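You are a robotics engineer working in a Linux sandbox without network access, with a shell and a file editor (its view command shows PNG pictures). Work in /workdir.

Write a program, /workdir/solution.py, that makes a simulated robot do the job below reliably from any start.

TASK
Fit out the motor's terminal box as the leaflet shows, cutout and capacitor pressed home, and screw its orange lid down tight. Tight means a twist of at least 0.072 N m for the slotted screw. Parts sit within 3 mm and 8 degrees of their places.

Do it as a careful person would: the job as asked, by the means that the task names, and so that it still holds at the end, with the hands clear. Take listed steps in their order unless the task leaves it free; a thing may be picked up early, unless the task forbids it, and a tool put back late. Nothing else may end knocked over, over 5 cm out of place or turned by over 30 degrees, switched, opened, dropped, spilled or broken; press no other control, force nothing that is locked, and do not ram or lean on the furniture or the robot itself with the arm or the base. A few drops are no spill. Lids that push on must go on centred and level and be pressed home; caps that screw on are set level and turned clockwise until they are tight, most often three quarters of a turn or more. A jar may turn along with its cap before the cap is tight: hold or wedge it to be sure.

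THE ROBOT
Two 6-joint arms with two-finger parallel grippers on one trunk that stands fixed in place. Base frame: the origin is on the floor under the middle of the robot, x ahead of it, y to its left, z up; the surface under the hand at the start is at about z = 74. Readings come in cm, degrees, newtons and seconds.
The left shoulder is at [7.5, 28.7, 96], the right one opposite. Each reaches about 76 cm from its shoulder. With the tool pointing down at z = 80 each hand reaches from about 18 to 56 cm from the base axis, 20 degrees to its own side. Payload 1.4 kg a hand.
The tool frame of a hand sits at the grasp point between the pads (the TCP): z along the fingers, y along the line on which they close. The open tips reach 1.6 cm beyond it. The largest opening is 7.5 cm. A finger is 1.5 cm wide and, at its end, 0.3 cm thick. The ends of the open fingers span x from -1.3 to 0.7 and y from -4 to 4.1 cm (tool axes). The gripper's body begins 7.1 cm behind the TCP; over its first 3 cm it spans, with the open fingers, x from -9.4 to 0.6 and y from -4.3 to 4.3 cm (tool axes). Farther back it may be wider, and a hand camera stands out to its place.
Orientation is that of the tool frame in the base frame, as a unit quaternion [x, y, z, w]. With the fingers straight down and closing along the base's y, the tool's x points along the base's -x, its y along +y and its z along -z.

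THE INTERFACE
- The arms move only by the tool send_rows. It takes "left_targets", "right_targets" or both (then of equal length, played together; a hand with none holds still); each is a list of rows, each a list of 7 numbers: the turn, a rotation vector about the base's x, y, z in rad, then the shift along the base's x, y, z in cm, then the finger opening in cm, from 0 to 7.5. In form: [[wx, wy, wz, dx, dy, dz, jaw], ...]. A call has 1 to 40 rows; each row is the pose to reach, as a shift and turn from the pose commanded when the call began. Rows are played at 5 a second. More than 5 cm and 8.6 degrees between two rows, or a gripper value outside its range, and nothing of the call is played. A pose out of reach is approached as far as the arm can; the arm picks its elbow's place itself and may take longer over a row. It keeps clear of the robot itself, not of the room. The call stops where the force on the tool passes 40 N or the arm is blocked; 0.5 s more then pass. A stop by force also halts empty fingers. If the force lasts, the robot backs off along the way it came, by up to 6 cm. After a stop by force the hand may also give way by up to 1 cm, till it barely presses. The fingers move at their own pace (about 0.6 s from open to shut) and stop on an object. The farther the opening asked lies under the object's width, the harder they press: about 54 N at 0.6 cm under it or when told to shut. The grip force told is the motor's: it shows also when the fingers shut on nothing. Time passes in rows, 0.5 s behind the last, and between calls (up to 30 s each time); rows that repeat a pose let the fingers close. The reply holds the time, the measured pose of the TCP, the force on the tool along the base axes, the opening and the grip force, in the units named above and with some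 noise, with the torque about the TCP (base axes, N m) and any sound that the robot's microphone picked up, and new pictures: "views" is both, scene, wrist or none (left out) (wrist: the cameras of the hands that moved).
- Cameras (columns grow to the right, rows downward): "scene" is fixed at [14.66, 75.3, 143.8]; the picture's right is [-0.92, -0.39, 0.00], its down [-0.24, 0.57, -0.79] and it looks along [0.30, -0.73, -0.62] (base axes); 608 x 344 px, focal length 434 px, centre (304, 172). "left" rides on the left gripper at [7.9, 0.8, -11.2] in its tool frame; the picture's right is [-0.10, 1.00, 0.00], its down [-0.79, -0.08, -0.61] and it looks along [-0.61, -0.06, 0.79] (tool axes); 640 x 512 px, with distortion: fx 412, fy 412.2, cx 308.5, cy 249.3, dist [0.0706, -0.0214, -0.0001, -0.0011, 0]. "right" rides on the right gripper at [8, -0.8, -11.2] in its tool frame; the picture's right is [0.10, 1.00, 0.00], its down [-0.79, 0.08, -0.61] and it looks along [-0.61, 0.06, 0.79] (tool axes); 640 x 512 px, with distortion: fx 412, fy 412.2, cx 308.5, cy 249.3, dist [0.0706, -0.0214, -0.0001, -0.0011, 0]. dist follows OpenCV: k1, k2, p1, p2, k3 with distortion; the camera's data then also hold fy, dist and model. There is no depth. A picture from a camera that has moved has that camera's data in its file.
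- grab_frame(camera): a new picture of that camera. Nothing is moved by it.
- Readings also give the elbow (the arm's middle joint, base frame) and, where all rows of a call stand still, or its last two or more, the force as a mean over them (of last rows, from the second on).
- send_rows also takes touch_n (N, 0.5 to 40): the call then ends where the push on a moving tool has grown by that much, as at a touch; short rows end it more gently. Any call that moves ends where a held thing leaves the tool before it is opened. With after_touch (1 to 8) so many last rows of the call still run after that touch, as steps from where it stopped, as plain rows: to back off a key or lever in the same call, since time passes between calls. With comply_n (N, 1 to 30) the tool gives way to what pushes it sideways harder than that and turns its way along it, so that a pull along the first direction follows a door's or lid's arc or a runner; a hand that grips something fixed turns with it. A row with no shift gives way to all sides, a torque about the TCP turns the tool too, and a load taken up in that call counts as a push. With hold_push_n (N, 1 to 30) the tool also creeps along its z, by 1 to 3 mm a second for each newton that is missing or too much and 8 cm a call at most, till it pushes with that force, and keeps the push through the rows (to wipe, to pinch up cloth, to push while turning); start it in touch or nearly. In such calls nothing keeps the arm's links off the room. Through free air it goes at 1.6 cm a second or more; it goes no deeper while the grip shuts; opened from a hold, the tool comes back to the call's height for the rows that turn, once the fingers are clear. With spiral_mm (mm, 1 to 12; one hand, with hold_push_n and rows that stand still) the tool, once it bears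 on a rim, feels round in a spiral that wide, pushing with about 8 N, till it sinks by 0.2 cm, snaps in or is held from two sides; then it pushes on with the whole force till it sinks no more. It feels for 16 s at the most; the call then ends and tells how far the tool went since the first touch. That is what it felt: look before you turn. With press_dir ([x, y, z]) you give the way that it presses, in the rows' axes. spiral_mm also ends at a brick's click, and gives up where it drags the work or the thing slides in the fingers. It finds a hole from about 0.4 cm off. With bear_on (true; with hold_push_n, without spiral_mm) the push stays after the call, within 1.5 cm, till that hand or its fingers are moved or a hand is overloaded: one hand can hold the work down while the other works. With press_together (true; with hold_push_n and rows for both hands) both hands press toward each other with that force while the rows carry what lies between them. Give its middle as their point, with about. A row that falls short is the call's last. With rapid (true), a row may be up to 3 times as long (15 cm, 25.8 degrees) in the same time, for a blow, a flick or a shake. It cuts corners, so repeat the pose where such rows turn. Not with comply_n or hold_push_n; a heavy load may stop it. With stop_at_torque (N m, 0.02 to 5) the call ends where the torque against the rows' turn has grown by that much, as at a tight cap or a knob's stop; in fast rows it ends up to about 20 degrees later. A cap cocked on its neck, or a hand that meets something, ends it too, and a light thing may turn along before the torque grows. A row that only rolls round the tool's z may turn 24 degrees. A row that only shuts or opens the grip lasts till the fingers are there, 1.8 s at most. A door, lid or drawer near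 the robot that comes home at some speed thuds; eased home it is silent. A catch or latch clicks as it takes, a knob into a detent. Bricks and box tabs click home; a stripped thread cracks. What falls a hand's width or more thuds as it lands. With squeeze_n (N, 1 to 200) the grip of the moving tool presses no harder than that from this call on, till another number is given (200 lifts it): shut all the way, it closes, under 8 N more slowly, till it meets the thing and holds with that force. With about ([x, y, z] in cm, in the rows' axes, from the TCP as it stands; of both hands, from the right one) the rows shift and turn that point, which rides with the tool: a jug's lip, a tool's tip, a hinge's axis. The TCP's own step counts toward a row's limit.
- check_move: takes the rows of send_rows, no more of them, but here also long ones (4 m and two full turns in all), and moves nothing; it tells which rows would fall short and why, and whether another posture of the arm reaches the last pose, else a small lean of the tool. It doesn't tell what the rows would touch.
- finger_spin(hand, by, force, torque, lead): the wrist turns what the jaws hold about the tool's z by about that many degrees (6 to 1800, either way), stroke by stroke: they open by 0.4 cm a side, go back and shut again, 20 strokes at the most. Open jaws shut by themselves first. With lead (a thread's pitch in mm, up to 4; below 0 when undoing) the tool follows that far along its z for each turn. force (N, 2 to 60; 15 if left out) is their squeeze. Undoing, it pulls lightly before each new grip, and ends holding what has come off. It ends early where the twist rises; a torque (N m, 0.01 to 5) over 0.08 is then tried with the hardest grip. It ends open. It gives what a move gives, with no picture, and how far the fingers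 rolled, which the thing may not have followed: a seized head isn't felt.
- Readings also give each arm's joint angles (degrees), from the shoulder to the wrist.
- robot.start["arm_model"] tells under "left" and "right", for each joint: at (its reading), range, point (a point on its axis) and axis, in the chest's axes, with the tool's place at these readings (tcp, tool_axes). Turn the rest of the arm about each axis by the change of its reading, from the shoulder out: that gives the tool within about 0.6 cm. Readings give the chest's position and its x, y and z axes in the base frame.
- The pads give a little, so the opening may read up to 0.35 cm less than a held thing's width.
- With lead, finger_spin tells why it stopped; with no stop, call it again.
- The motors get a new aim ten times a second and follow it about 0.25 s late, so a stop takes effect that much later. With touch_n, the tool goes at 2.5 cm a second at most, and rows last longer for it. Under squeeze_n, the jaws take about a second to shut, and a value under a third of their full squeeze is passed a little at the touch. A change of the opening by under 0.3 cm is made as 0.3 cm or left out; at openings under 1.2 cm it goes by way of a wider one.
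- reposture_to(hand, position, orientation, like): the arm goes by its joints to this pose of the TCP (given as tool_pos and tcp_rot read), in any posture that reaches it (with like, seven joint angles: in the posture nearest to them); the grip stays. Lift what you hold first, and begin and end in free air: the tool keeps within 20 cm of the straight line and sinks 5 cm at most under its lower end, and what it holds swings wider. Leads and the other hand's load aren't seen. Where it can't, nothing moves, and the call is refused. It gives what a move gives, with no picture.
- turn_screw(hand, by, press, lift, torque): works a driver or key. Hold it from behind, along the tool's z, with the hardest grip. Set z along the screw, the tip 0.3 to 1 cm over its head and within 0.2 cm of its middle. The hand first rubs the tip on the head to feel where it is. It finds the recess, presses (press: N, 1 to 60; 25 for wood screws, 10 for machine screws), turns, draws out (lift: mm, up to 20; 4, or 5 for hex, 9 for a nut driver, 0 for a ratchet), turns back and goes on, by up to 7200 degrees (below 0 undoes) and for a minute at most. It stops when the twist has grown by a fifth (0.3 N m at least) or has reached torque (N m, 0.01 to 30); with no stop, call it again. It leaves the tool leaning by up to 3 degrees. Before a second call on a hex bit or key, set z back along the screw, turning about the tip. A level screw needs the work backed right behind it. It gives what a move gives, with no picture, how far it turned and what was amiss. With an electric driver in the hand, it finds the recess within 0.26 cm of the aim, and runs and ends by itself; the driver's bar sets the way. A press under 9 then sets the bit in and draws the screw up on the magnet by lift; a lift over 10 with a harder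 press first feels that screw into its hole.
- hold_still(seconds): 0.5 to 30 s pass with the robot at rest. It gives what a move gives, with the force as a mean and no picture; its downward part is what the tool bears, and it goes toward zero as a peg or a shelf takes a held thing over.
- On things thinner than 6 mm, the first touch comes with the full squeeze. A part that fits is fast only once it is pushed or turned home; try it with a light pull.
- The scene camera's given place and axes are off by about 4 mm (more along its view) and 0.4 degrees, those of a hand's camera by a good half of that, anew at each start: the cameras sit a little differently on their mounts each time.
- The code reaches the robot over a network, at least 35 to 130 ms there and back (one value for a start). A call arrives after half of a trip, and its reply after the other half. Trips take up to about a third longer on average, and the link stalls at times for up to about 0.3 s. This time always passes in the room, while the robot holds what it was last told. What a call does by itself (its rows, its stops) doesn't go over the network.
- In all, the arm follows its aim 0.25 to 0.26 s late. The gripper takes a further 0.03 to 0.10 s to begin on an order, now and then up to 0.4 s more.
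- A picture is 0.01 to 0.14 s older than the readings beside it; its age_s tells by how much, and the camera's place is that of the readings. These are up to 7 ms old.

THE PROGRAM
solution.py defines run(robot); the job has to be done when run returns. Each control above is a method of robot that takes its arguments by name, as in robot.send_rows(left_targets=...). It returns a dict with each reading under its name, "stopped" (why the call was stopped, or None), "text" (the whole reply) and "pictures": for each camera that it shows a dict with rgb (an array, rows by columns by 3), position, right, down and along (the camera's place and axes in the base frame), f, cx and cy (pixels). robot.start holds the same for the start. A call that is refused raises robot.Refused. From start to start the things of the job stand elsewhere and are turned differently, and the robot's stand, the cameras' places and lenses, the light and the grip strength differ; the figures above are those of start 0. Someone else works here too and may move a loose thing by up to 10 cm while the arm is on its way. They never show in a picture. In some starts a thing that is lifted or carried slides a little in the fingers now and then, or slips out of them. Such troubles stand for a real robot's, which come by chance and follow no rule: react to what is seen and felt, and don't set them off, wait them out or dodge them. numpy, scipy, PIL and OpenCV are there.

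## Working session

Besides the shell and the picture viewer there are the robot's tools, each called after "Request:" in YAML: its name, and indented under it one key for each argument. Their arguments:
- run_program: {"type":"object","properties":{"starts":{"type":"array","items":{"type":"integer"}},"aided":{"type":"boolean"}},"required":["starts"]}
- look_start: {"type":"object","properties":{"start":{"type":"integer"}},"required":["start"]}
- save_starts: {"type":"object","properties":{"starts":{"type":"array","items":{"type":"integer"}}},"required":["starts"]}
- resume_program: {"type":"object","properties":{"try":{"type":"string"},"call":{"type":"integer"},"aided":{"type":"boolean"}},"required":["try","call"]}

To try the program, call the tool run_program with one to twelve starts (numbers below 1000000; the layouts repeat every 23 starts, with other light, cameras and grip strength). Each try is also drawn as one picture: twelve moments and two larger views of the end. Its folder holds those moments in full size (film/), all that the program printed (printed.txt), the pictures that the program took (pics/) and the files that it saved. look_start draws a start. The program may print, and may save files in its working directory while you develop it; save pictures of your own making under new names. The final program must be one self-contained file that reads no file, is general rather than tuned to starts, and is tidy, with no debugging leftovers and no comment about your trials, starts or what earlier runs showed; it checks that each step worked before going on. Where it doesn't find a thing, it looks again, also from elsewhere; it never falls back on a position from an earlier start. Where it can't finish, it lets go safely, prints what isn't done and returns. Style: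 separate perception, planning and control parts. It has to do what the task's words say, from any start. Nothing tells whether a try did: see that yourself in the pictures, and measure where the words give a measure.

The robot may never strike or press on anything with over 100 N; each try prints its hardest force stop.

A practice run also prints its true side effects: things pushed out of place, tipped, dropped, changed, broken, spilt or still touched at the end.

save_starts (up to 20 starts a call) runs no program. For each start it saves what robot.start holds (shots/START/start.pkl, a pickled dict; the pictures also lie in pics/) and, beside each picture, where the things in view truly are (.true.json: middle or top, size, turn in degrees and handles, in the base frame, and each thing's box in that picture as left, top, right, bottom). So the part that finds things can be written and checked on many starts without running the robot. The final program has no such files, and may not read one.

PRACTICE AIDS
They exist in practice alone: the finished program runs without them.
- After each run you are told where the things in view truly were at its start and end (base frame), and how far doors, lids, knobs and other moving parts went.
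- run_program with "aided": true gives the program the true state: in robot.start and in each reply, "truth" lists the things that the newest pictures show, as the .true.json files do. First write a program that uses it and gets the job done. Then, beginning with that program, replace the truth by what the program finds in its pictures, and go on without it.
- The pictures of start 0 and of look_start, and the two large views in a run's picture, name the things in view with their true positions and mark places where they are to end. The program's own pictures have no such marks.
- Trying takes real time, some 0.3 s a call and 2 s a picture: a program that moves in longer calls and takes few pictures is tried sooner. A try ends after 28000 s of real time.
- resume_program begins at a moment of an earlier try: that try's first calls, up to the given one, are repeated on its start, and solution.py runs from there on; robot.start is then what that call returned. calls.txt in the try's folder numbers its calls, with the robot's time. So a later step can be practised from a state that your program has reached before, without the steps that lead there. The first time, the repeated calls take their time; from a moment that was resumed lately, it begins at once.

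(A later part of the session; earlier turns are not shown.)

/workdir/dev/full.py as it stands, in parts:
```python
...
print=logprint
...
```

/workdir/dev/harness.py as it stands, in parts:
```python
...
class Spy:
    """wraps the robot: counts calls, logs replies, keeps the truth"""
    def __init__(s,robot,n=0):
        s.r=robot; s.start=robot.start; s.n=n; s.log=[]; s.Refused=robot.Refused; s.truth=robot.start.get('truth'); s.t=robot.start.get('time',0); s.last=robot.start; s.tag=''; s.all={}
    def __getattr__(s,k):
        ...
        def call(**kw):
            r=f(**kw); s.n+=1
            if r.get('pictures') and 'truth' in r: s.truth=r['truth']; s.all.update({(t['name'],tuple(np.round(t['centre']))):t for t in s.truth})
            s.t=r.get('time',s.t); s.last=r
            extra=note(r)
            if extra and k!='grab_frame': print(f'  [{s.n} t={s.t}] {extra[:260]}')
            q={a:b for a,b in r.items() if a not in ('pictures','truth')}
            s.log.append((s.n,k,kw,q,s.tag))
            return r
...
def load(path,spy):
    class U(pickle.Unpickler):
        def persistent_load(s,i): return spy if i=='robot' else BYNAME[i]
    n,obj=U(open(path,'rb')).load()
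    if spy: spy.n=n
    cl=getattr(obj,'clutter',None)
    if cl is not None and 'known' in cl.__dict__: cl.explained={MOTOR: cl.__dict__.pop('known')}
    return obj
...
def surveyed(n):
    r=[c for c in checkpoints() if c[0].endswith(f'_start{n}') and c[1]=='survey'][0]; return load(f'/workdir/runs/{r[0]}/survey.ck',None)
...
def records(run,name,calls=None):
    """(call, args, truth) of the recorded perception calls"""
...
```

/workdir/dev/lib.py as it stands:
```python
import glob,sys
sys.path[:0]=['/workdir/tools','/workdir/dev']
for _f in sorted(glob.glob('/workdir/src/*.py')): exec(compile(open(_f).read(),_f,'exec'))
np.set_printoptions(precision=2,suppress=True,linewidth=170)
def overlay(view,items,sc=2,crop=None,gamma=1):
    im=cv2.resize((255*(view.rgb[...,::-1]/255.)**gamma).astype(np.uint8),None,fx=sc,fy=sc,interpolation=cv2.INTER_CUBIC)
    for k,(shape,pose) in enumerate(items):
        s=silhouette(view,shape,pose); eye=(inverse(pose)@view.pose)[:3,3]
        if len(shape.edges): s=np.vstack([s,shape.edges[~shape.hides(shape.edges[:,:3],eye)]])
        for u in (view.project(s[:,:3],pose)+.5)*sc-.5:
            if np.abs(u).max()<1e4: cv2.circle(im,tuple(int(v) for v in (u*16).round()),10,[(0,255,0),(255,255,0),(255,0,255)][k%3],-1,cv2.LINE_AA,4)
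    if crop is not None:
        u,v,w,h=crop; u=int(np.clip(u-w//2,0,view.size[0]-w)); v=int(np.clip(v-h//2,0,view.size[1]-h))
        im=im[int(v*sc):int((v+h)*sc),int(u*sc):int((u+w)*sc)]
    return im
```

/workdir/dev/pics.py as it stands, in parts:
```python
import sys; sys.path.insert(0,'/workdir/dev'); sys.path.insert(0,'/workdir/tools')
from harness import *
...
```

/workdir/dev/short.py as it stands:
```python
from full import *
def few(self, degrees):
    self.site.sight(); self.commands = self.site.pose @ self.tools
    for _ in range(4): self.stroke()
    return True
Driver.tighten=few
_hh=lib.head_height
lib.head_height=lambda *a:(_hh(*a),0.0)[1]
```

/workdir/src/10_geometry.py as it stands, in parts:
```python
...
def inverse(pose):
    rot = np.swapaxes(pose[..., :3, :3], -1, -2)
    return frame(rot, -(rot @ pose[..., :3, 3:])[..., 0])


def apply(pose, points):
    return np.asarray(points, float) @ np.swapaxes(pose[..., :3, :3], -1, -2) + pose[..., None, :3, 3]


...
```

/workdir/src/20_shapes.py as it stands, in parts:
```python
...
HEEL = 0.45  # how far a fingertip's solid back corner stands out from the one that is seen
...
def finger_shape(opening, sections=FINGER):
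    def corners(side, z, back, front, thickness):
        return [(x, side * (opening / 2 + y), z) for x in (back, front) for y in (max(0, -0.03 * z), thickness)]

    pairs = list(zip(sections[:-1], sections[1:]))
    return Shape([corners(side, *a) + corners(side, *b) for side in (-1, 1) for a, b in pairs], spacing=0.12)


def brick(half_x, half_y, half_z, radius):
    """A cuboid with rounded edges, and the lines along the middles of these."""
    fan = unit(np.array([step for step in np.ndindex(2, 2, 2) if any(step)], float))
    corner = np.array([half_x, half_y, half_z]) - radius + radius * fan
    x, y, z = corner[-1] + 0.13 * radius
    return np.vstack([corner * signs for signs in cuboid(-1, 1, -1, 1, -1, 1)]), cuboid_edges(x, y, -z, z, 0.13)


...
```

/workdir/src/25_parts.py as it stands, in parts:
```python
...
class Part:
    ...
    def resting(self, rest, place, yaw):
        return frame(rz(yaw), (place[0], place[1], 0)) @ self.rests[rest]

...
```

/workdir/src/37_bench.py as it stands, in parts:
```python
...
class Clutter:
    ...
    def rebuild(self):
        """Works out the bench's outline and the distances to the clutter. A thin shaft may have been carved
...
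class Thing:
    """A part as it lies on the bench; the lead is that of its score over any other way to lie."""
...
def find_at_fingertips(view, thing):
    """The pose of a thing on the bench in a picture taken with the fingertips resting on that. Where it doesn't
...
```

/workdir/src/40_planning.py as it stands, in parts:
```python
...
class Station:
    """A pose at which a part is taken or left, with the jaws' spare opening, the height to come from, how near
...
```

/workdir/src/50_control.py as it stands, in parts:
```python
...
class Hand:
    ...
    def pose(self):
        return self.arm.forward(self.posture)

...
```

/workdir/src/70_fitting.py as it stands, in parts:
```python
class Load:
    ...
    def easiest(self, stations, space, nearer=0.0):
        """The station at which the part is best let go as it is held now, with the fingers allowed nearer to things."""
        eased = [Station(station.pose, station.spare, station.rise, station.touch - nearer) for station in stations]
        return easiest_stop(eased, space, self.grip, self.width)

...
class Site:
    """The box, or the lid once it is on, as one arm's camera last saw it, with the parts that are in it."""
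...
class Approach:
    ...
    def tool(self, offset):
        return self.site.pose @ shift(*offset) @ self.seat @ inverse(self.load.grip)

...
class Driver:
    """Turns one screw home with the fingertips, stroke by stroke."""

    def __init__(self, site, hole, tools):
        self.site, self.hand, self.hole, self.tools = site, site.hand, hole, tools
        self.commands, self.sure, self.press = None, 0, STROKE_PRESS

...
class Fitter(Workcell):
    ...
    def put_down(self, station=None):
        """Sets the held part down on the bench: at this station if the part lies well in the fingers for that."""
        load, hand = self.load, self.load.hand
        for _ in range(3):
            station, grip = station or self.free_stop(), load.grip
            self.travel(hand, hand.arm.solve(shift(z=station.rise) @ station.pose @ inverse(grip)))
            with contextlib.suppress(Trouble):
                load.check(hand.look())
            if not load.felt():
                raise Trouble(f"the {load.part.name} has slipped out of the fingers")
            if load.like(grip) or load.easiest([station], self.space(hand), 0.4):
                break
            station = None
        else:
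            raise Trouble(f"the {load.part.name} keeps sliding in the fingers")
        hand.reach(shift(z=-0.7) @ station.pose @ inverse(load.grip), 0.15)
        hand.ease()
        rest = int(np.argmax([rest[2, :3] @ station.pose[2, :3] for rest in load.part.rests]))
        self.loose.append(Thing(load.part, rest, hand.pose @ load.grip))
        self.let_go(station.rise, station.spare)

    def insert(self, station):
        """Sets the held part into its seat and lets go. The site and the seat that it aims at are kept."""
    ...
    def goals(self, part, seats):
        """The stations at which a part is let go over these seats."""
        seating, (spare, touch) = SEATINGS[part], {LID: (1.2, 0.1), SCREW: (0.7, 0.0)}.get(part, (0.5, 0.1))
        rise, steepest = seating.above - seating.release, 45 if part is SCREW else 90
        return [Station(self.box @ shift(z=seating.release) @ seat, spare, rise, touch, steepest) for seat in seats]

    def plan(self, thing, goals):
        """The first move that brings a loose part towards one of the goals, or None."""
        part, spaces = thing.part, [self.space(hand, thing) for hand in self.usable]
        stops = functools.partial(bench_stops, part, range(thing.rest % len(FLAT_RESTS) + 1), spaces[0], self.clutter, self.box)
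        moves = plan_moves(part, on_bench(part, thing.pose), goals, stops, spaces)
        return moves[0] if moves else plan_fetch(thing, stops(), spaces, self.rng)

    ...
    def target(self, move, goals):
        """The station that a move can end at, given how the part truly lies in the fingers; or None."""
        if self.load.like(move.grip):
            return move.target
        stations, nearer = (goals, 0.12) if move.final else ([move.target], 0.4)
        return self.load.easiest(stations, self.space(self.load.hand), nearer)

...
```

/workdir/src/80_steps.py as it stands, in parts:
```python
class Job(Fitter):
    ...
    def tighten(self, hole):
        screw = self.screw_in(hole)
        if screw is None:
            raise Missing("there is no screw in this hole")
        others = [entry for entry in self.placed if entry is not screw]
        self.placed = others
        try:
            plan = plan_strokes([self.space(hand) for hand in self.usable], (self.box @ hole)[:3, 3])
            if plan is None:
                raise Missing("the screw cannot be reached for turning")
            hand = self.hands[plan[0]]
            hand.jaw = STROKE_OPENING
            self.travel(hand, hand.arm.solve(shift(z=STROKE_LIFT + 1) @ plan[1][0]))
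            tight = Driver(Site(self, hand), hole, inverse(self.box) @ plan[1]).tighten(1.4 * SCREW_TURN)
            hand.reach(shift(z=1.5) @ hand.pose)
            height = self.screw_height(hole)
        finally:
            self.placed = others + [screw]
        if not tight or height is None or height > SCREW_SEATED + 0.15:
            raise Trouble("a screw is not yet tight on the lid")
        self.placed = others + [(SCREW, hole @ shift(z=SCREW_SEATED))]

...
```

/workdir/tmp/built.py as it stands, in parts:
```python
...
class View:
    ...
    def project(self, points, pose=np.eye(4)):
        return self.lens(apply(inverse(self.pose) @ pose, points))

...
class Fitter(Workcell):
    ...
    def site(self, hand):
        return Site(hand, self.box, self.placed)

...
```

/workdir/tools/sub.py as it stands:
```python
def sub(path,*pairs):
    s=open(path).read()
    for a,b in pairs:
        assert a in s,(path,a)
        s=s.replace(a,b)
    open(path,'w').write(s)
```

```bash
cd /workdir; cat src/40_planning.py
```

```text
# ======================================================================================
# Planning: what is in the way, free paths, viewpoints, grasps and regrasps.
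# ======================================================================================

FAR, BENCH_SPARE, BENCH_RISE = 4.0, 1.2, 2.5
STROKE_OPENING, STROKE_LIFT = 1.8, 1.5
JOINT_REACH = np.array([40.0, 40.0, 35.0, 22.0, 16.0, 10.0])


class Obstacle:
    """A cuboid whose edges along its z may be rounded, as far as to a cylinder."""

    def __init__(self, pose, half, rounding=0.0):
        self.pose, self.half, self.rounding = pose, np.array(half, float), rounding
        self.extent = np.abs(pose[:3, :3]) @ self.half

    def distance(self, points):
        out = np.abs((points - self.pose[:3, 3]) @ self.pose[:3, :3]) - self.half
        section = out[:, :2] + self.rounding
        side = np.linalg.norm(np.maximum(section, 0), axis=1) + np.minimum(section.max(1), 0) - self.rounding
        return np.hypot(np.maximum(side, 0), np.maximum(out[:, 2], 0)) + np.minimum(np.maximum(side, out[:, 2]), 0)


def bounds(pose, points):
    low, high = np.min(points, 0), np.max(points, 0)
    return Obstacle(pose @ frame(pos=(low + high) / 2), (high - low) / 2)


def part_obstacles(part, pose):
    if part is CAPACITOR:
        return [Obstacle(pose @ frame(rx(90), (0, -0.2, 0)), (1.5, 1.5, 3.1), 1.5)]
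    return [bounds(pose, solid) for solid in part.shape.solids] if part is LID else [bounds(pose, part.shape.points)]


def motor_obstacles(box):
    def barrel(y0, y1, radius):
        return Obstacle(box @ frame(rx(90), (0, (y0 + y1) / 2, -8.3)), (radius, radius, (y1 - y0) / 2), radius)

    things = [barrel(-7, 7, 5.7), barrel(7, 10, 5.0), barrel(-9.6, -7, 3.6), barrel(-11.8, -9, 0.8)]
    things += [bounds(box, MOTOR_FOOT)] + [bounds(box, s) for s in BOX.solids]
    things += [Obstacle(box @ shift(x, y, -1.2), (0.6, 0.6, 1.2), 0.6) for x, y, _ in HOLES]
    things += [bounds(box, cuboid(-0.9, 0.9, -1.1, 1.1, -0.6, 0) + SOCKET)]
    for side in (-1, 1):
        things += [bounds(box, cuboid(x - 0.25, x + 0.25, side, side * 1.8, 0, 2.1) + CLIPS) for x in (-1.65, 1.65)]
    return things


DECK = bounds(np.eye(4), np.vstack([PLATFORM.points - 0.3, PLATFORM.points + 0.3]))
STAND = [DECK, Obstacle(shift(-3, 0, 130), (4, 4, 42), 4), Obstacle(shift(5, 0, 60), (9, 9, 27), 9)]
ARM_RADII = np.array([3.9, 3.3, 4.5, 4, 4, 4.5, 5, 5, 4, 4, 4])


def ball_grid(xs, ys, z, radius):
    return [(x, y, z, radius) for x in xs for y in ys]


def hand_balls(name, opening):
    """Spheres (x, y, z, radius) in the tool's frame that stand for the fingers, the gripper and its camera."""
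    sections, balls = np.vstack([FINGER, FINGER_ROOT[1:]])[::-1], []
    for z in (1.37, 1.0, 0.55, 0.0, -0.7, -1.5, -2.4, -3.5, -4.8, -6.2):
        back, front, thick = (np.interp(z, sections[:, 0], sections[:, k]) for k in (1, 2, 3))
        count = int(np.ceil((front - back - thick) / max(0.45, 0.9 * thick))) + 1
        xs = np.linspace(back + thick / 2, front - thick / 2, count)
        balls += ball_grid(xs, np.array([-1, 1]) * (opening + thick) / 2, z, thick / 2 * (1 if z > -1 else 1.25))
    balls += ball_grid(np.linspace(-8.3, -0.5, 4), np.linspace(-3.3, 3.3, 4), -8.5, 1.9)
    camera = CAMERA_MOUNT[name][:3, 3] - CAMERA_MOUNT[name][:3, 2]
    balls += [(*camera, 2.4), (-4.4, 0, -12.5, 3.7), (-4.4, 0, -16.6, 4.0)]
    return np.array(balls + ball_grid((0.8, 2.8, 4.8), (camera[1] / 2,), -12.0, 1.1))


def carried_balls(part, grip):
    axes = [np.linspace(a, b, int((b - a) / 1.6) + 2) for a, b in zip(part.low, part.high)]
    points = np.stack(np.meshgrid(*axes), -1).reshape(-1, 3)
    return np.c_[apply(grip, points), np.full(len(points), 0.1)]


def place_balls(arm, postures, balls):
    """Centres and radii of the hand's spheres and then the arm's, for an array of postures."""
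    tool, axes, joints = arm.chain(postures)
    shoulder, elbow, pitch, wrist = (joints[:, k] for k in (1, 2, 3, 4))
    links = [wrist + 6.0 * axes[:, 4], wrist + 3.5 * axes[:, 4]]
    links += [pitch + t * (elbow - pitch) for t in (0, 0.2, 0.4, 0.6, 0.8, 1)]
    links += [shoulder + t * (elbow - shoulder) for t in (0.7, 0.45, 0.2)]
    return np.concatenate([apply(tool, balls[:, :3]), np.stack(links, 1)], 1), np.r_[balls[:, 3], ARM_RADII]


def arm_obstacles(arm, posture, opening):
    """An arm at rest, for the other one to keep away from."""
    tool, _, joints = arm.chain(posture)
    things = [bounds(tool, cuboid(-9.4, 1, -3 - opening / 2, 3 + opening / 2, -20, TIP_Z))]
    things += [bounds(tool, cuboid(0, 11, -3, 3, -14.5, -9.5))]
    for a, b in zip(joints[1:4], joints[2:5]):
        turn = Rotation.align_vectors([b - a], [Z])[0].as_matrix()
        things.append(Obstacle(frame(turn, (a + b) / 2), (5.5, 5.5, np.linalg.norm(b - a) / 2 + 5), 5.5))
    return things


class Space:
    """The room in which one arm may move."""

    def __init__(self, arm, obstacles, floor=TABLE_Z):
        self.arm, self.name, self.obstacles, self.floor = arm, arm.name, STAND + list(obstacles), floor

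    def distance(self, points, reach):
        """How far points are from the nearest obstacle, where that is less than reach."""
        gap = np.full(len(points), float(reach))
        low, high = points.min(0) - reach, points.max(0) + reach
        for thing in self.obstacles:
            centre = thing.pose[:3, 3]
            if np.all(centre + thing.extent > low) and np.all(centre - thing.extent < high):
                near = np.flatnonzero(np.abs(points[:, 2] - centre[2]) < thing.extent[2] + reach)
                near = near[np.all(np.abs(points[near, :2] - centre[:2]) < thing.extent[:2] + reach, 1)]
                gap[near] = np.minimum(gap[near], thing.distance(points[near]))
        return gap

    def gaps(self, postures, balls):
        """The clearance of each of the hand's spheres, then of the arm's, for each posture."""
        centres, radii = place_balls(self.arm, postures, balls)
        gap = self.distance(centres.reshape(-1, 3), FAR + 5).reshape(centres.shape[:2])
        gap = np.minimum(gap, centres[..., 2] - self.floor)
        hand = slice(0, len(balls))
        for own in (centres[:, -1:], centres[:, -2:-1], centres[:, -3:-2], self.arm.base - 2 * Z):
            gap[:, hand] = np.minimum(gap[:, hand], np.linalg.norm(centres[:, hand] - own, axis=2) - 5.5)
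        return np.minimum(gap - radii, FAR)[:, :-1]

    def clearance(self, postures, balls):
        return self.gaps(np.atleast_2d(postures), balls).min(1)

    def strain(self, postures):
        """A cost that grows towards the joints' limits and a straight elbow; infinite beyond them."""
        room = self.arm.room(postures)
        bend = np.degrees(postures[..., 2] - JOINT_LOW[2])
        cost = (np.maximum(11 - room, 0) / 6) ** 2 + (np.maximum(26 - bend, 0) / 15) ** 2
        return np.where(room > 3, cost, np.inf)

    def work_cost(self, tools, opening, touch=0.1):
        """The cost of working at these tool poses; only the fingertips may come as close as touch."""
        postures = self.arm.solve(tools)
        cost = self.strain(postures)
        open_ = np.flatnonzero(np.isfinite(cost))
        if len(open_):
            balls = hand_balls(self.name, opening)
            need = np.r_[np.interp(balls[:, 2], (-7, -2, 0.5), (0.6, 0.3, touch)), np.ones(len(ARM_RADII) - 1)]
            spare = (self.gaps(postures[open_], balls) - need) / (need + 0.3 - touch)
            least = spare.min(1)
            cost[open_] += np.where(least > 0, 1.5 * np.maximum(1 - least, 0) ** 2, np.inf)
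        return cost


def resampled(path, step):
    """Postures at even steps along a path, with its two ends."""
    way = np.r_[0, np.cumsum(np.linalg.norm(np.diff(path, axis=0) * JOINT_REACH, axis=1))]
    at = np.linspace(0, way[-1], int(way[-1] / step) + 2)
    return np.stack([np.interp(at, way, angles) for angles in np.transpose(path)], 1)


def between(a, b):
    return resampled([a, b], 1.5)[1:]


class Route:
    """The search for postures from start to goal that keep a margin, except near these two."""

    def __init__(self, space, start, goal, balls, margin, rng):
        self.space, self.balls, self.margin, self.rng = space, balls, margin, rng
        self.ends = np.array([start, goal])
        self.at_ends = space.clearance(self.ends, balls) - 0.15

    def free_count(self, steps):
        """How many of these postures are free before the first that is not."""
        away = np.linalg.norm((steps[:, None] - self.ends) * JOINT_REACH, axis=2)
        need = np.minimum(self.margin, (self.at_ends + 0.06 * self.margin * away).min(1))
        for begin in range(0, len(steps), 12):
            blocked = self.space.clearance(steps[begin : begin + 12], self.balls) < need[begin : begin + 12]
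            if blocked.any():
                return begin + blocked.argmax()
        return len(steps)

    def grow(self, tree, target):
        """Extends a tree of paths towards a posture; returns the share of the way that it got."""
        path = min(tree, key=lambda p: np.linalg.norm((p[-1] - target) * JOINT_REACH))
        steps = between(path[-1], target)
        count = self.free_count(steps)
        if count:
            tree.append(np.vstack([path, steps if count == len(steps) else steps[: count * 2 // 3 + 1]]))
        return count / len(steps)

    def straightened(self, path):
        """A path with as few detours of any joint as random short cuts leave."""
        for _ in range(80):
            i, j = np.sort(np.clip(self.rng.integers(-5, len(path) + 5, 2), 0, len(path) - 1))
            joints = self.rng.random(6) < self.rng.choice([0.3, 0.7, 1.0])
            if j - i > 2 and joints.any():
                cut = resampled(np.where(joints, np.linspace(path[i], path[j], j - i + 1), path[i : j + 1]), 1.5)
                if self.free_count(cut) == len(cut):
                    path = np.vstack([path[:i], cut, path[j + 1 :]])
        return path

    def find(self, rounds):
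        trees = [[end[None]] for end in self.ends]
        if self.grow(trees[0], self.ends[1]) == 1:
            return self.ends
        low, high = self.space.arm.limits()
        low, high = np.minimum(low + 0.07, self.ends.min(0)), np.maximum(high - 0.07, self.ends.max(0))
        for k in range(rounds):
            own, other, spread = trees[k % 2], trees[1 - k % 2], self.rng.choice([0.15, 0.4, 0.9])
            target = np.clip(self.ends[k % 2] + self.rng.normal(0, spread, 6) - (0, spread, 0, 0, 0, 0), low, high)
            if self.grow(own, target) > 0 and self.grow(other, own[-1][-1]) == 1:
                return resampled(self.straightened(np.vstack([trees[0][-1], trees[1][-1][-2::-1]])), 2.8)
        return None


def plan_path(space, start, goal, balls, rng):
    """Postures that lead to a goal, closely spaced near things so that the arm goes slowly there; or None."""
    for margin, rounds in ((3.0, 120), (1.8, 250), (0.9, 400)):
        path = Route(space, start, goal, balls, margin, rng).find(rounds)
        if path is not None:
            legs = [resampled(path[k : k + 2], 1.2)[1:] for k in range(len(path) - 1)]
            return np.vstack([leg[np.r_[space.clearance(leg, balls)[:-1] < 1.8, True]] for leg in legs])
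    return None


Grasps = collections.namedtuple("Grasps", "tool width cost")


@functools.lru_cache(maxsize=None)
def all_grasps(part):
    """All ways to hold a part: the tool's pose in the part's frame, the width and a cost for each."""
    tools, widths, costs = [], [], []
    for rank, (axis, width, centres) in enumerate(part.holds):
        across = unit(np.cross(axis, X if axis[1] else Y))
        for side in (axis, -axis):
            turns = np.array([np.cross(side, across), side, across]).T @ ry(np.arange(0, 360, 5))
            for off_centre, centre in enumerate(centres):
                for shallow, (x, z) in enumerate(part.pads):
                    tools.append(frame(turns, centre - turns @ (x, 0, z)))
                    widths += [width] * len(turns)
                    costs += [0.3 * rank + 0.4 * shallow + 0.6 * (off_centre > 0)] * len(turns)
    return Grasps(np.vstack(tools), np.array(widths), np.array(costs))


def lean_of(tools):
    return np.degrees(np.arccos(np.clip(-tools[..., 2, 2], -1, 1)))


def lean_cost(tools):
    """Upright tools are preferred, and those whose camera looks down on the work."""
    lean = lean_of(tools)
    sight = np.degrees(np.arccos(np.clip(0.5 * tools[..., 2, 0] - 0.866 * tools[..., 2, 2], -1, 1)))
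    return np.where(lean < 66, (lean / 40) ** 2 + (sight / 65) ** 4, np.inf)


class Station:
    """A pose at which a part is taken or left, with the jaws' spare opening, the height to come from, how near
    the fingertips may come to things, and the tool's lean beyond which the part is hard to keep hold of."""

    def __init__(self, pose, spare, rise, touch=0.1, steepest=90):
        self.pose, self.spare, self.rise, self.touch, self.steepest = pose, spare, rise, touch, steepest

    def rough_costs(self, space, grasps):
        tools = self.pose @ grasps.tool
        cost = lean_cost(tools) + 0.8 * np.maximum(lean_of(tools) - self.steepest, 0)
        open_ = np.flatnonzero(np.isfinite(cost))
        cost[open_] += space.strain(space.arm.solve(tools[open_]))
        if DECK.distance(self.pose[None, :3, 3])[0] < 16:
            cameras = (shift(z=self.rise) @ tools @ CAMERA_MOUNT[space.name])[:, :3, 3]
            for share in np.linspace(0.2, 0.9, 8):
                cost[DECK.distance(cameras + share * (self.pose[:3, 3] - cameras)) < 0.6] = np.inf
        return cost

    def costs(self, space, grasps, wanted):
        """The cost of each wanted grasp here, with the straight way up from it."""
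        cost = np.where(wanted, self.rough_costs(space, grasps), np.inf)
        for width in np.unique(grasps.width):
            opening = min(width + self.spare, FULL_OPENING)
            for height, weight in ((0, 1.0), (self.rise, 0.3), (self.rise / 3, 0.0)):
                open_ = np.flatnonzero(np.isfinite(cost) & (grasps.width == width))
                more = space.work_cost(shift(z=height) @ self.pose @ grasps.tool[open_], opening, self.touch)
                cost[open_] += np.where(np.isfinite(more), weight * np.minimum(more, 99), np.inf)
        return cost


def on_bench(part, pose):
    return Station(pose, BENCH_SPARE, BENCH_RISE, -0.05 if part is SCREW else 0.15)


def bench_stops(part, rests, space, clutter, box, count=4):
    """Stations at free places of the bench, in every direction that fits: some that are easy to reach for each
    arm, and some for both. A part that has to be turned over may also be let go while it still leans."""
    steps, core = np.arange(-38, 39), min(part.radius, part.high[0] + 1.0)
    places = np.array([(x, y, 0) for x in steps for y in steps]) + (*box[:2, 3], TABLE_Z + 0.5)
    places = places[clutter.bare_around(places, max(int(core), 4))]
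    room = space.distance(places, 20) - core
< truncated lines 296-300 >
... in [np.maximum(left, right), left, right] * count:
        if np.isfinite(merit).any():
            place = places[np.argmax(merit - 0.3 * effort)]
            merit[np.linalg.norm(places - place, axis=1) < 6] = -np.inf
            poses += [part.resting(rest, place, yaw) @ frame(rz(twin)) for yaw in range(0, 360, 30) for rest, twin in ways]
    if len(rests) > 1:
        tipped = [pose @ frame(tip) for pose, tip in zip(poses, itertools.cycle((ry(13), rx(13), ry(-13), rx(-13), ry(13))))]
        poses += [shift(z=TABLE_Z - apply(pose, part.shape.points)[:, 2].min()) @ pose for pose in tipped]
    return [on_bench(part, pose) for pose in poses if space.distance(apply(pose, body), 3).min() > 1.3]


class Move:
    """One pick and place: by which hand, with which grasp, and whereto. The jaws come with the tool at a pose in
    the part's frame; if that is askew, they turn the part as they shut and it ends with another grip."""

    def __init__(self, hand, tool, width, target, final, cost):
        self.hand, self.tool, self.width, self.target, self.final, self.cost = hand, tool, width, target, final, cost
        self.grip, self.opening, self.askew, self.sink = inverse(tool), min(width + BENCH_SPARE, FULL_OPENING), False, 0.0


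def plan_moves(part, source, goals, stops, spaces, bias=0.0):
    """The cheapest chain of moves from a station to one of the goals, by way of stops on the bench if needed."""
    grasps = all_grasps(part)
    own = np.tile(grasps.cost + 4.0, len(spaces))
    everything = np.ones(len(own), bool)

    def exact(station, wanted):
        return np.concatenate([station.costs(s, grasps, w) for s, w in zip(spaces, np.split(wanted, len(spaces)))])

    def move(column, target, final, cost):
        hand, index = divmod(column, len(grasps.cost))
        return Move(spaces[hand].name, grasps.tool[index], grasps.width[index], target, final, cost)

    take = exact(source, everything) + own + bias
    at_goals = np.array([exact(goal, everything) for goal in goals])
    leave = 2 * at_goals.min(0)
    if not (np.isfinite(take).any() and np.isfinite(leave).any()):
        return None
    column = int(np.argmin(take + leave))
    best = [move(column, goals[at_goals[:, column].argmin()], True, (take + leave)[column])]
    if best[0].cost < take.min() + leave.min() + 4.0:
        return best
    stops = stops()
    table = np.array([np.concatenate([s.rough_costs(space, grasps) for space in spaces]) for s in stops])
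    checked = np.zeros(len(stops), bool)
    for most in (2, 3, 4):
        while len(stops):
            held, rested = [take], []
            for _ in range(most - 1):
                rested.append((held[-1] + table).min(1))
                held.append((rested[-1][:, None] + table).min(0) + own)
            column = int(np.argmin(held[-1] + leave))
            cost = (held[-1] + leave)[column]
            if not cost < best[0].cost:
                break
            moves, used = [move(column, goals[at_goals[:, column].argmin()], True, cost)], []
            for before, at_stop in zip(held[-2::-1], rested[::-1]):
                used.append(int(np.argmin(at_stop + table[:, column])))
                column = int(np.argmin(before + table[used[-1]]))
                moves.insert(0, move(column, stops[used[-1]], False, cost))
            if checked[used].all():
                best = moves
                break
            for row in set(used):
                if not checked[row]:
                    table[row], checked[row] = exact(stops[row], np.isfinite(table[row])), True
        if np.isfinite(best[0].cost):
            return best
    return None


def skewed_pinches(thing, space, width, rng, count=25000):
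    """Random ways to pinch a lying part askew with the fingertips clear of the bench: the tool's poses, the
    grips that the part ends with, and their costs."""
    part, grasps = thing.part, all_grasps(thing.part)
    level = np.flatnonzero((grasps.width == width) & (np.abs((thing.pose @ grasps.tool)[:, 2, 1]) < 0.3))
    if not len(level):
        return (np.zeros((0, 4, 4)),) * 2 + (np.zeros(0),)
    chosen = rng.choice(level, count)
    square, (tilt, yaw) = thing.pose @ grasps.tool[chosen], rng.uniform(-1, 1, (2, count))
    facing, pivot = rz(heading(square[:, :3, 1].T)), apply(square, [Z])[:, 0]
    most = (18, 28) if part is LID else (58, 50)
    turn = rz(most[1] * yaw) @ facing @ ry(most[0] * tilt) @ np.swapaxes(facing, 1, 2)
    tools = frame(turn, pivot) @ frame(pos=-pivot) @ square
    lowest = apply(tools, finger_shape(width).points)[..., 2].min(1)
    back = frame(pos=np.outer(np.maximum(TABLE_Z - lowest, 0) / np.minimum(tools[:, 2, 2], -0.1), Z))
    tools, grips = tools @ back, inverse(grasps.tool[chosen] @ back)
    depth = apply(grips, part.holds[0][2][:1])[:, 0, 2] * (part is not LID)
    cost = grasps.cost[chosen] + 5 * tilt**2 + 5 * yaw**2 + 8 * np.maximum(depth - 1.2, 0) + lean_cost(tools) / 2
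    keep = np.flatnonzero((depth < TIP_Z + 0.1) & np.isfinite(cost))
    cost = cost[keep] + space.strain(space.arm.solve(tools[keep]))
    keep, cost = keep[np.argsort(cost)], np.sort(cost)
    return tools[keep][np.isfinite(cost)], grips[keep][np.isfinite(cost)], cost[np.isfinite(cost)]


def plan_fetch(thing, stops, spaces, rng):
    """A move that brings a part which cannot be gripped squarely to a better place on the bench; or None."""
    options, stops = [], [stop for stop in stops if np.linalg.norm((stop.pose - thing.pose)[:2, 3]) > 5]
    for space, width in itertools.product(spaces, np.unique(all_grasps(thing.part).width)):
        tools, grips, cost = (column[:2500] for column in skewed_pinches(thing, space, width, rng))
        cost = cost + space.work_cost(tools, width, -0.05)
        crowded = Space(space.arm, space.obstacles + part_obstacles(thing.part, thing.pose))
        for opening in np.unique(np.minimum(width + np.array([1.2, 1.8, 2.6]), FULL_OPENING)):
            sink = (opening - width) / 2 * np.abs(tools[:, 2, 1])
            total = cost + opening - width
            for height in (0.3, BENCH_RISE):
                open_ = np.isfinite(total)
                total[open_] += crowded.work_cost(frame(pos=np.outer(sink[open_] + height, Z)) @ tools[open_], opening, 0.25) / 2
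            options += [(total[k], space, tools[k], grips[k], width, opening, sink[k]) for k in np.argsort(total)[:8]]
    for cost, space, tool, grip, width, opening, sink in sorted(options, key=first):
        stop = easiest_stop(stops, space, grip, width) if np.isfinite(cost) else None
        if stop:
            move = Move(space.name, inverse(thing.pose) @ shift(z=sink) @ tool, width, stop, False, cost)
            move.grip, move.opening, move.askew, move.sink = grip, opening, True, sink
            return move
    return None


def easiest_stop(stops, space, grip, width):
    """The station at which a part that is held like this is best set down, upright if possible; or None."""
    grasp = Grasps(inverse(grip)[None], np.array([width]), [0])
    costs = [stop.costs(space, grasp, True)[0] + 3 * (stop.pose[2, 2] < 0.9) for stop in stops]
    return stops[int(np.argmin(costs))] if np.isfinite(costs).any() else None


def any_way_up(stop, part, grip, width):
    """A station near a stop at which an upright tool brings a part down to the bench, however it is held."""
    tool = frame(rz(heading((stop.pose @ inverse(grip))[:3, 1]) - 90) @ DOWN, stop.pose[:3, 3])
    lowest = apply(tool, np.vstack([apply(grip, part.shape.points), finger_shape(width).points]))[:, 2].min()
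    return Station(shift(z=TABLE_Z + 0.2 - lowest) @ tool @ grip, 0.5, stop.rise, -0.2)


def viewpoints(space, target, distances, rng, steepest, judge=None, count=5000, keep=300):
    """Postures from which the hand's camera has a free view of a point, each with a cost; judge may add to
    the costs of the camera's poses."""
    slant, around, spin = steepest * np.sqrt(rng.random(count)), *rng.uniform(0, 360, (2, count))
    camera = rz(around) @ ry(180 - slant) @ rz(spin)
    sight = camera @ unit(Z - 0.27 * Y)
    distance = rng.uniform(*distances, count)
    eyes = target - sight * distance[:, None]
    postures = space.arm.solve(frame(camera, eyes) @ inverse(CAMERA_MOUNT[space.name]))
    cost = space.strain(postures) + (np.degrees(np.arccos(-sight[:, 2])) / steepest) ** 2 + distance / distances[1]
    cost += judge(frame(camera, eyes)) if judge else 0
    keep = np.argsort(cost)[: min(keep, np.isfinite(cost).sum())]
    if not len(keep):
        return postures[:0], cost[:0]
    postures, cost, eyes = postures[keep], cost[keep], eyes[keep]
    way = target + (eyes - target)[:, None] * np.linspace(0.2, 1, 12)[:, None]
    in_sight = space.distance(way.reshape(-1, 3), 2).reshape(len(eyes), -1).min(1) > 1.2
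    good = in_sight & (space.clearance(postures, hand_balls(space.name, FULL_OPENING)) > 2.5)
    return postures[good], cost[good]


def spread_out(postures, cost, count, used=()):
    """Some of the postures, as unlike each other and the used ones as can be had cheaply."""
    chosen = list(used)
    for _ in range(min(count, len(postures))):
        apart = np.linalg.norm(postures[:, None] - np.array(chosen), axis=2).min(1) if chosen else 0
        chosen.append(postures[np.argmax(apart - 0.25 * cost)])
    return chosen[len(used) :]


def tour(postures, start):
    left = list(postures)
    while left:
        start = left.pop(int(np.argmin(np.linalg.norm((np.array(left) - start) * JOINT_REACH, axis=1))))
        yield start


def in_sight(view, camera, points, box):
    """Which points on the bench a camera with this view's lens would show clearly."""
    local, eye = apply(inverse(camera), points), camera[:3, 3]
    distance = np.linalg.norm(local, axis=1)
    clear = (local[:, 2] > 1) & (distance < 55) & (eye[2] - points[:, 2] > 0.55 * distance)
    clear &= view.sees(view.lens(local), 20)
    into_box = inverse(box)
    clear[clear] = ~PLATFORM.hides(points[clear], eye, -1.5)
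    clear[clear] = ~MOTOR.hides(apply(into_box, points[clear]), apply(into_box, [eye])[0], -1.5)
    return clear


def plan_sweep(spaces, lenses, views, points, box, rng, times=2, most=16):
    """Postures for each arm from which, together with the views so far, the points are all seen often enough."""
    wanted = np.full(len(points), times) - sum(in_sight(view, view.pose, points, box).astype(int) for view in views)
    options = []
    for space in spaces:
        postures = np.radians(rng.uniform((-110, -45, 40, 0, -50, -110), (110, 55, 130, 85, 50, 110), (2500, 6)))
        postures = postures[space.strain(postures) < 1]
        postures = postures[space.clearance(postures, hand_balls(space.name, FULL_OPENING)) > 2.5][:350]
        cameras = space.arm.forward(postures) @ CAMERA_MOUNT[space.name]
        options += [(space.name, q, in_sight(lenses[space.name], c, points, box)) for q, c in zip(postures, cameras)]
    chosen = {space.name: [] for space in spaces}
    for _ in range(most):
        gains = np.array([seen for _, _, seen in options]) @ np.maximum(wanted, 0) ** 2
        if gains.max() < 6:
            break
        name, posture, seen = options.pop(int(gains.argmax()))
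        chosen[name].append(posture)
        wanted = wanted - seen
    return chosen


def fingertips(tilt):
    """The pose of a leaning tool whose fingertips rest on the origin, with their pads' lowest part above it."""
    rot = DOWN @ ry(tilt)
    corners = np.array([(x, 0, z) for z, *edges, _ in FINGER[:2] for x in edges]) @ rot.T
    along = np.interp(tilt, (-45, -20, -8, 0, 8, 20, 43), (0.57, 0.4, 0.2, 0, -0.3, -0.5, -0.8))
    pad = rot @ (along, 0, np.interp(tilt, (20, 43), (TIP_Z, 1.2)))
    return frame(rot, (-pad[0], 0, -corners[:, 2].min()))


def plan_press(spaces, top, newtons, opening, yaws):
    """The arm and the tool's pose for pressing on a pose's origin; None if there is none. At a yaw of zero the
    fingers close along the pose's y."""
    tools = top @ np.array([frame(rz(yaw)) @ fingertips(tilt) for yaw in yaws for tilt in range(-40, 31, 5)])
    point, options = top[:3, 3], []
    for space in spaces:
        postures = space.arm.solve(tools)
        give = space.arm.give(postures, point, newtons)
        cost = lean_cost(tools) + space.strain(postures + give) + 3 * np.linalg.norm(give, axis=1)
        for height in (0.3, 3.0):
            cost += space.work_cost(shift(z=height) @ tools, opening)
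        options.append((cost.min(), space.name, tools[cost.argmin()]))
    cost, name, tool = min(options, key=first)
    return (name, tool) if np.isfinite(cost) else None


def plan_strokes(spaces, hole):
    """The arm and the tool's poses for the longest clockwise turn of a screw's head; None if it is too short."""
    yaws, options = np.arange(720, 0, -5), [(10, None)]
    for space in spaces:
        for tilt in range(-70, 46, 5):
            tools = frame(rz(yaws), hole) @ fingertips(tilt)
            cost = sum(space.work_cost(shift(z=z) @ tools[:72], STROKE_OPENING, 0.1) for z in (0.3, STROKE_LIFT))
            smooth = np.abs(np.diff(space.arm.solve(tools), axis=0, prepend=0)).max(1) < 0.3
            runs, count = ndimage.label(np.tile(np.isfinite(cost), 2) & smooth)
            for run in (np.flatnonzero(runs == k + 1)[:40] for k in range(count)):
                merit = 5 * (len(run) - 1) / (1 + 0.02 * cost[run % 72].mean() + 0.1 * (tilt > 0) + 0.03 * max(-45 - tilt, 0))
                options.append((merit, (space.name, tools[run])))
    return max(options, key=first)[1]


class Doubt:
    """Guesses at how far a held part truly is from where the pictures put it, which is least sure along the line
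    of sight. Each touch-down that is stopped makes some of them less likely."""

    def __init__(self, sight, spread, rng, count=4000):
        self.errors = spread * (rng.normal(0, 0.04, (count, 3)) + 0.11 * rng.standard_t(3, (count, 1)) * sight)
        self.weights = np.full(count, 1 / count)

    def stopped_at(self, offset, ledges):
        truly = offset + self.errors
        aside = np.linalg.norm(truly[:, :2], axis=1)
        chance = 0.004 + 0.08 * ((truly[:, 2] < max(ledges)) & (aside < 0.2))
        for height, (inner, outer) in ledges.items():
            over = (0.15 + ramp(aside - inner, -0.045, 0.045)) * (1 - ramp(aside - outer, 0, 0.1))
            chance += over * np.exp(-0.5 * ((truly[:, 2] - height) / 0.06) ** 2)
        self.weights *= chance
        self.weights /= self.weights.sum()

    def chance_below(self, height, level):
        return self.weights @ (height + self.errors[:, 2] < level)

    def aim(self, rng):
        """The seeming offset at which the part most likely is right over its seat."""
        tried = self.errors[rng.choice(len(self.errors), 150, p=self.weights)]
        near = np.exp(-np.sum((tried[:, None, :2] - self.errors[:, :2]) ** 2, 2) / (2 * 0.06**2)) * self.weights
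        best = near[near.sum(1).argmax()]
        return -best @ self.errors / best.sum()
```

```bash
cd /workdir; cat src/25_parts.py src/00_header.txt; cat > /tmp/e.py <<'EOF'
import sys; sys.path.insert(0,'/workdir/tools')
from sub import sub
sub('/workdir/src/20_shapes.py',('''def brick(half_x''','''def lowest_point(tool, opening):
    """The height of the fingertips' lowest corner."""
    return apply(tool, finger_shape(opening).points)[:, 2].min() - HEEL * max(tool[2, 0], 0)


def brick(half_x'''))
EOF
python /tmp/e.py; cd dev; python -c "import lib; print('ok')"; cat t5.py
```

```text
# ======================================================================================
# The parts: how they rest, how they are held and where they belong in the box's frame.
# ======================================================================================

FLAT_RESTS = [np.eye(3), ry(90), rx(90), rx(180)]


class Part:
    """A hold is (closing axis, width, points of the part that may lie between the pads); a mark is
    (point, normal, colour); areas bound the part's size in a picture, in square cm."""

    def __init__(self, name, shape, areas, marks, rests, holds, pads, seat, turns=(0, 180), feet=0.0):
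        self.name, self.shape, self.areas, self.marks, self.holds, self.pads = name, shape, areas, marks, holds, pads
        self.rests = [frame(r, (0, 0, TABLE_Z + feet - (shape.points @ r[2]).min())) for r in rests]
        self.seats = [frame(rz(turn), seat) for turn in turns]
        self.low, self.high = shape.points.min(0), shape.points.max(0)
        self.radius = np.linalg.norm(self.high - self.low) / 2

    def resting(self, rest, place, yaw):
        return frame(rz(yaw), (place[0], place[1], 0)) @ self.rests[rest]

    def yaw_range(self, rest):
        """After how many degrees about the vertical the resting part looks the same."""
        return 180 if len(self.seats) > 1 and abs(self.rests[rest][2, 2]) > 0.9 else 360


def face_marks(half, top, others, places):
    """Marks on the six faces of a brick; those along its y have several."""
    marks = [(side * half[1] * Y, side * Y, others) for side in (-1, 1)]
    for normal, colour in ((Z, top), (-Z, others), (X, others), (-X, others)):
        marks += [(normal * half + y * Y, normal, colour) for y in places]
    return marks


def cutout_marks():
    pins = [((0, y, -1.08) + 0.17 * normal, normal, "brass") for y in (-0.5, 0.5) for normal in (X, -X, Y, -Y, -Z)]
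    return face_marks((0.8, 1.0, 0.65), "white", "black", (-0.4, 0, 0.4)) + pins


def capacitor_marks():
    marks = [(1.5 * ry(turn) @ Z + y * Y, ry(turn) @ Z, "white") for turn in (-60, 0, 60) for y in (-2, 2)]
    for side, colour in ((-1, "black"), (1, "white")):
        marks += [((x, 2.9 * side, z), side * Y, colour) for x in (-0.15, 0.15) for z in (-0.6, -0.3, 0)]
    return marks


SMALL_PADS = [(-0.15, 0.75), (0.0, 1.05), (0.1, 1.3)]
BLOCK = Part("terminal block", block_shape(), (3, 14), face_marks((0.8, 1.9, 0.75), "brass", "white", (-1.5, 0, 1.5)),
             FLAT_RESTS, [(Y, 3.8, [(0, 0, 0)]), (X, 1.6, [(0, 0, 0)]), (Z, 1.5, [(0, 0, 0)])],
             SMALL_PADS, PEGS + (0, 0, 0.75))
CUTOUT = Part("thermal cutout", cutout_shape(), (1.6, 8), cutout_marks(),
              FLAT_RESTS + [ry(37)], [(Y, 2.0, [0.1 * Z, -0.2 * Z]), (X, 1.6, [0.1 * Z, -0.2 * Z])],
              SMALL_PADS, SOCKET + (0, 0, 0.65))
CAPACITOR = Part("capacitor", capacitor_shape(), (7, 30), capacitor_marks(),
                 [np.eye(3)], [(ry(roll) @ X, 2.9, [0 * Y, -0.4 * Y, 0.4 * Y]) for roll in (0, -12, 12, -24, 24, -36, 36)],
                 [(-0.25, 0.85), (-0.2, 1.05)], CLIPS + (0, 0.24, 1.48), turns=(0,), feet=-0.08)
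GROMMET = Part("grommet", grommet_shape(), (1.6, 8), face_marks((0.71, 0.7, 0.94), "black", "black", (-0.3, 0, 0.3)),
               FLAT_RESTS, [(Y, 1.4, [(0, 0, 0.1)]), (X, 2.1, [(0, 0, 0.1)])],
               SMALL_PADS, (0, BOX_WALL / 2 - BOX_Y, -0.96))
LID = Part("lid", lid_shape(), (35, 260), [],
           [np.eye(3)], [(X, 2 * HOOD_X, [(0, y, 1.9) for y in (0, -1.5, 1.5)])],
           [(-0.3, 0.5), (0.0, 1.0)], (0, 0, 0), feet=LID_LIP)
SCREW = Part("screw", screw_shape(), (0.25, 2.2), [],
             [ry(79.5)], [(Y, 0.88, [HEAD_HEIGHT / 2 * Z]), (ry(10.5) @ Z, 1.8, [-0.56 * Z])],
             [(-0.1, 1.25), (0.15, 1.25)], (0, 0, 0), turns=range(0, 360, 10))
FITTINGS = (BLOCK, CUTOUT, CAPACITOR, GROMMET)
PARTS = FITTINGS + (LID, SCREW)
CLOSED_BOX = Shape(LID.shape.solids + WALLS.solids, [LID.shape.edges, rectangle(0, 0, 0.0, 5.215, 6.415, 0.3)], 0.3)


class Seating:
    """How a part goes in. By heights above its seat: where it is stopped (each with the least and the greatest
    miss that ends there), below which it is surely in, down to where a trial is commanded, from where it is
    lowered, and down to where the fingers have room. Then the push that it gets while held (N), whether it has to
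    snap home, and how exactly it has to be set along the box's y, where nothing guides it."""

    def __init__(self, ledges, inside, trial, above, release=0.0, push=3.0, snaps=False, slack=np.inf):
        self.ledges, self.inside, self.trial, self.above, self.release = ledges, inside, trial, above, release
        self.push, self.snaps, self.slack = push, snaps, slack


ANY_MISS = (0.075, np.inf)
SCREW_LEDGES = {SHANK_LENGTH: (0.19, np.inf), SHANK_LENGTH - LID_PLATE: (0.1, 0.25)}
SEATINGS = {
    BLOCK: Seating({1.1: ANY_MISS}, 0.5, 0.45, 3.2, push=6),
    CUTOUT: Seating({0.6: ANY_MISS}, 0.33, -0.05, 3.1, push=18, snaps=True),
    CAPACITOR: Seating({1.6: ANY_MISS}, 1.2, 0.75, 3.0, release=0.8, push=0, snaps=True, slack=0.1),
    GROMMET: Seating({1.9: ANY_MISS, 1.6: ANY_MISS}, 1.25, 0.95, 3.0, push=9),
    LID: Seating({LID_LIP: ANY_MISS}, 0.2, -0.3, 3.0, slack=0.06),
    SCREW: Seating(SCREW_LEDGES, 0.84, 0.6, 3.0, release=0.7, push=0),
}
LID_PLAY, SCREW_STANDS, SCREW_SEATED, THREAD_PITCH = 0.12, 0.56, 0.05, 0.08
SCREW_TURN = 360 * (SCREW_STANDS - SCREW_SEATED) / THREAD_PITCH
"""Fits out a motor's terminal box as its leaflet shows, and screws the lid down.

The terminal block goes onto its pegs, the thermal cutout into its socket, the capacitor into its clips and the
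grommet into the notch; then the lid is set on and its four screws are turned tight with the fingertips.

The file has five parts: geometry, models of the things, perception, planning, and control with the job's steps.
"""

ok
from harness import *
rng=np.random.default_rng(0)
def margins(sp,V,place,opening):
    R=Rotation.from_rotvec(V).as_matrix()@DOWN
    pts=finger_shape(opening).points
    tip=pts[(R[:,2,:]@pts.T).argmin(1)]
    T=frame(R,place-np.einsum('nij,nj->ni',R,tip))
    q=sp.arm.solve(T); room=sp.arm.room(q)
    balls=hand_balls(sp.name,opening); m=np.minimum((room-3)/3,0.0)*1.0-10*(room<3); who=np.full(len(V),-1)
    ok=np.flatnonzero(room>3)
    if len(ok):
        g=sp.gaps(q[ok],balls)+np.r_[np.interp(balls[:,2],(-2,.5),(0,1)),np.zeros(10)]; m[ok]=g.min(1); who[ok]=g.argmin(1)
    return m,who,T,q,balls
def best(sp,place,opening):
    n=2500; slant,around,spin=80*np.sqrt(rng.random(n)),*rng.uniform(0,360,(2,n))
    V=log_rot(rz(around)@ry(180-slant)@rz(spin-around)@DOWN.T)
    for sg in (.12,.05,.02,0):
        m,who,T,q,balls=margins(sp,V,place,opening); k=np.argsort(-m)[:25]
        if sg: V=np.vstack([V[k],np.repeat(V[k],14,0)+rng.normal(0,sg,(350,3))])
    k=k[0]; w=who[k]
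    return f"{m[k]:.1f} {'arm'+str(w-len(balls)) if w>=len(balls) else balls[w,:3].round().astype(int)} z{T[k,:3,2].round(1)} x{T[k,:3,0].round(1)} q{np.degrees(q[k]).round().astype(int)}"
if __name__=='__main__':
  for s,k,pos in ((8,GROMMET,(60,2)),(11,SCREW,(54,-32.5)),(11,SCREW,(17.6,-36.4)),(6,SCREW,(65,-4.8))):
    c=surveyed(s); c.__class__=Job; c.clutter.rebuild()
    th=min((t for t in c.loose if t.part is k),key=lambda t:np.linalg.norm(t.pose[:2,3]-pos))
    if k is SCREW: c.loose=[t for t in c.loose if t.part is SCREW]; c.placed=[(LID,np.eye(4))]
    else: c.loose=[t for t in c.loose if t.part in (SCREW,LID,GROMMET)]
    print(s,k.name,th.pose[:2,3])
    for h in c.usable:
        for o in (0,7.5):
            r=best(c.space(h,th),np.array([*th.pose[:2,3],TABLE_Z+.2]),o)
            if not r.startswith('-1'): print(' ',h.name,o,r)
```

```bash
cd /workdir; cat > /tmp/e.py <<'EOF'
import sys; sys.path.insert(0,'/workdir/tools')
from sub import sub
sub('/workdir/src/70_fitting.py',('''    def __init__(self, site, hole, tools):
        self.site, self.hand, self.hole, self.tools = site, site.hand, hole, tools''','''    def __init__(self, site, tools):
        self.site, self.hand, self.tools = site, site.hand, tools'''),
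('''        self.loose.append(Thing(load.part, rest, hand.pose @ load.grip))
''','''        self.loose.append(Thing(load.part, rest, hand.pose @ load.grip))
        self.aimed = None
'''),
('''        eased = [Station(station.pose, station.spare, station.rise, station.touch - nearer) for station in stations]''',
'''        eased = [Station(s.pose, s.spare, s.rise, s.touch - nearer, s.steepest) for s in stations]'''))
sub('/workdir/src/80_steps.py',('Driver(Site(self, hand), hole, inverse','Driver(Site(self, hand), inverse'))
sub('/workdir/dev/harness.py',('''            r=f(**kw); s.n+=1
''','''            if s.t>Spy.cap: raise TimeoutError(f'cap at {s.t}')
            r=f(**kw); s.n+=1
'''),('''    def __init__(s,robot,n=0):''','''    cap=6000
    def __init__(s,robot,n=0):'''))
open('/workdir/dev/short.py','a').write('Spy.cap=2700\n')
EOF
python /tmp/e.py; cd dev; cat > t7.py <<'EOF'
from harness import *
ims=[]
for n,(v,t),tr in records('066_start56','find_at_fingertips',range(330,352)):
    r=find_at_fingertips(v,t); print(n,apply(inverse(v.tool),[t.pose[:3,3],r[:3,3]]).round(2).tolist())
    ims.append(overlay(v,[(t.part.shape,r),(t.part.shape,t.pose)],2,(*v.project(r[None,:3,3])[0],140,140),.65))
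cv2.imwrite('/workdir/tmp/a.png',np.hstack(ims[:6]))
c=surveyed(64); c.__class__=Job; c.clutter.rebuild()
th=[t for t in c.loose if t.part is BLOCK][0]; th.rest=1; 
for yaw in (30,90,150):
    th.pose=BLOCK.resting(1,(42.5,-12),yaw); t0=time.time()
    m=c.plan(th,c.goals(BLOCK,BLOCK.seats)); print(m and (m.hand,m.final,m.cost,m.askew,m.target.pose[:3,3]),time.time()-t0)
EOF
python t7.py
```

```text
338 [[-0.16, 0.1, 1.01], [1.14, -0.77, 0.48]]
340 [[0.03, 0.1, 1.29], [0.49, -0.74, 1.0]]
342 [[0.3, -0.09, 1.15], [0.28, -0.24, 1.17]]
344 [[0.27, -0.07, 1.15], [0.26, -0.03, 1.2]]
346 [[-0.21, 0.31, 1.51], [0.27, -0.46, 1.19]]
348 [[0.18, -0.17, 1.21], [-0.43, 0.6, 1.77]]
('right', False, np.float64(17.289116873575228), False, array([29.4 , 13.98, 74.95])) 14.047505617141724
('left', False, np.float64(14.031895134961987), False, array([37.4 , 46.98, 74.91])) 10.533676385879517
('right', False, np.float64(14.114796275840817), False, array([29.4 , 19.98, 74.91])) 3.9594342708587646
```

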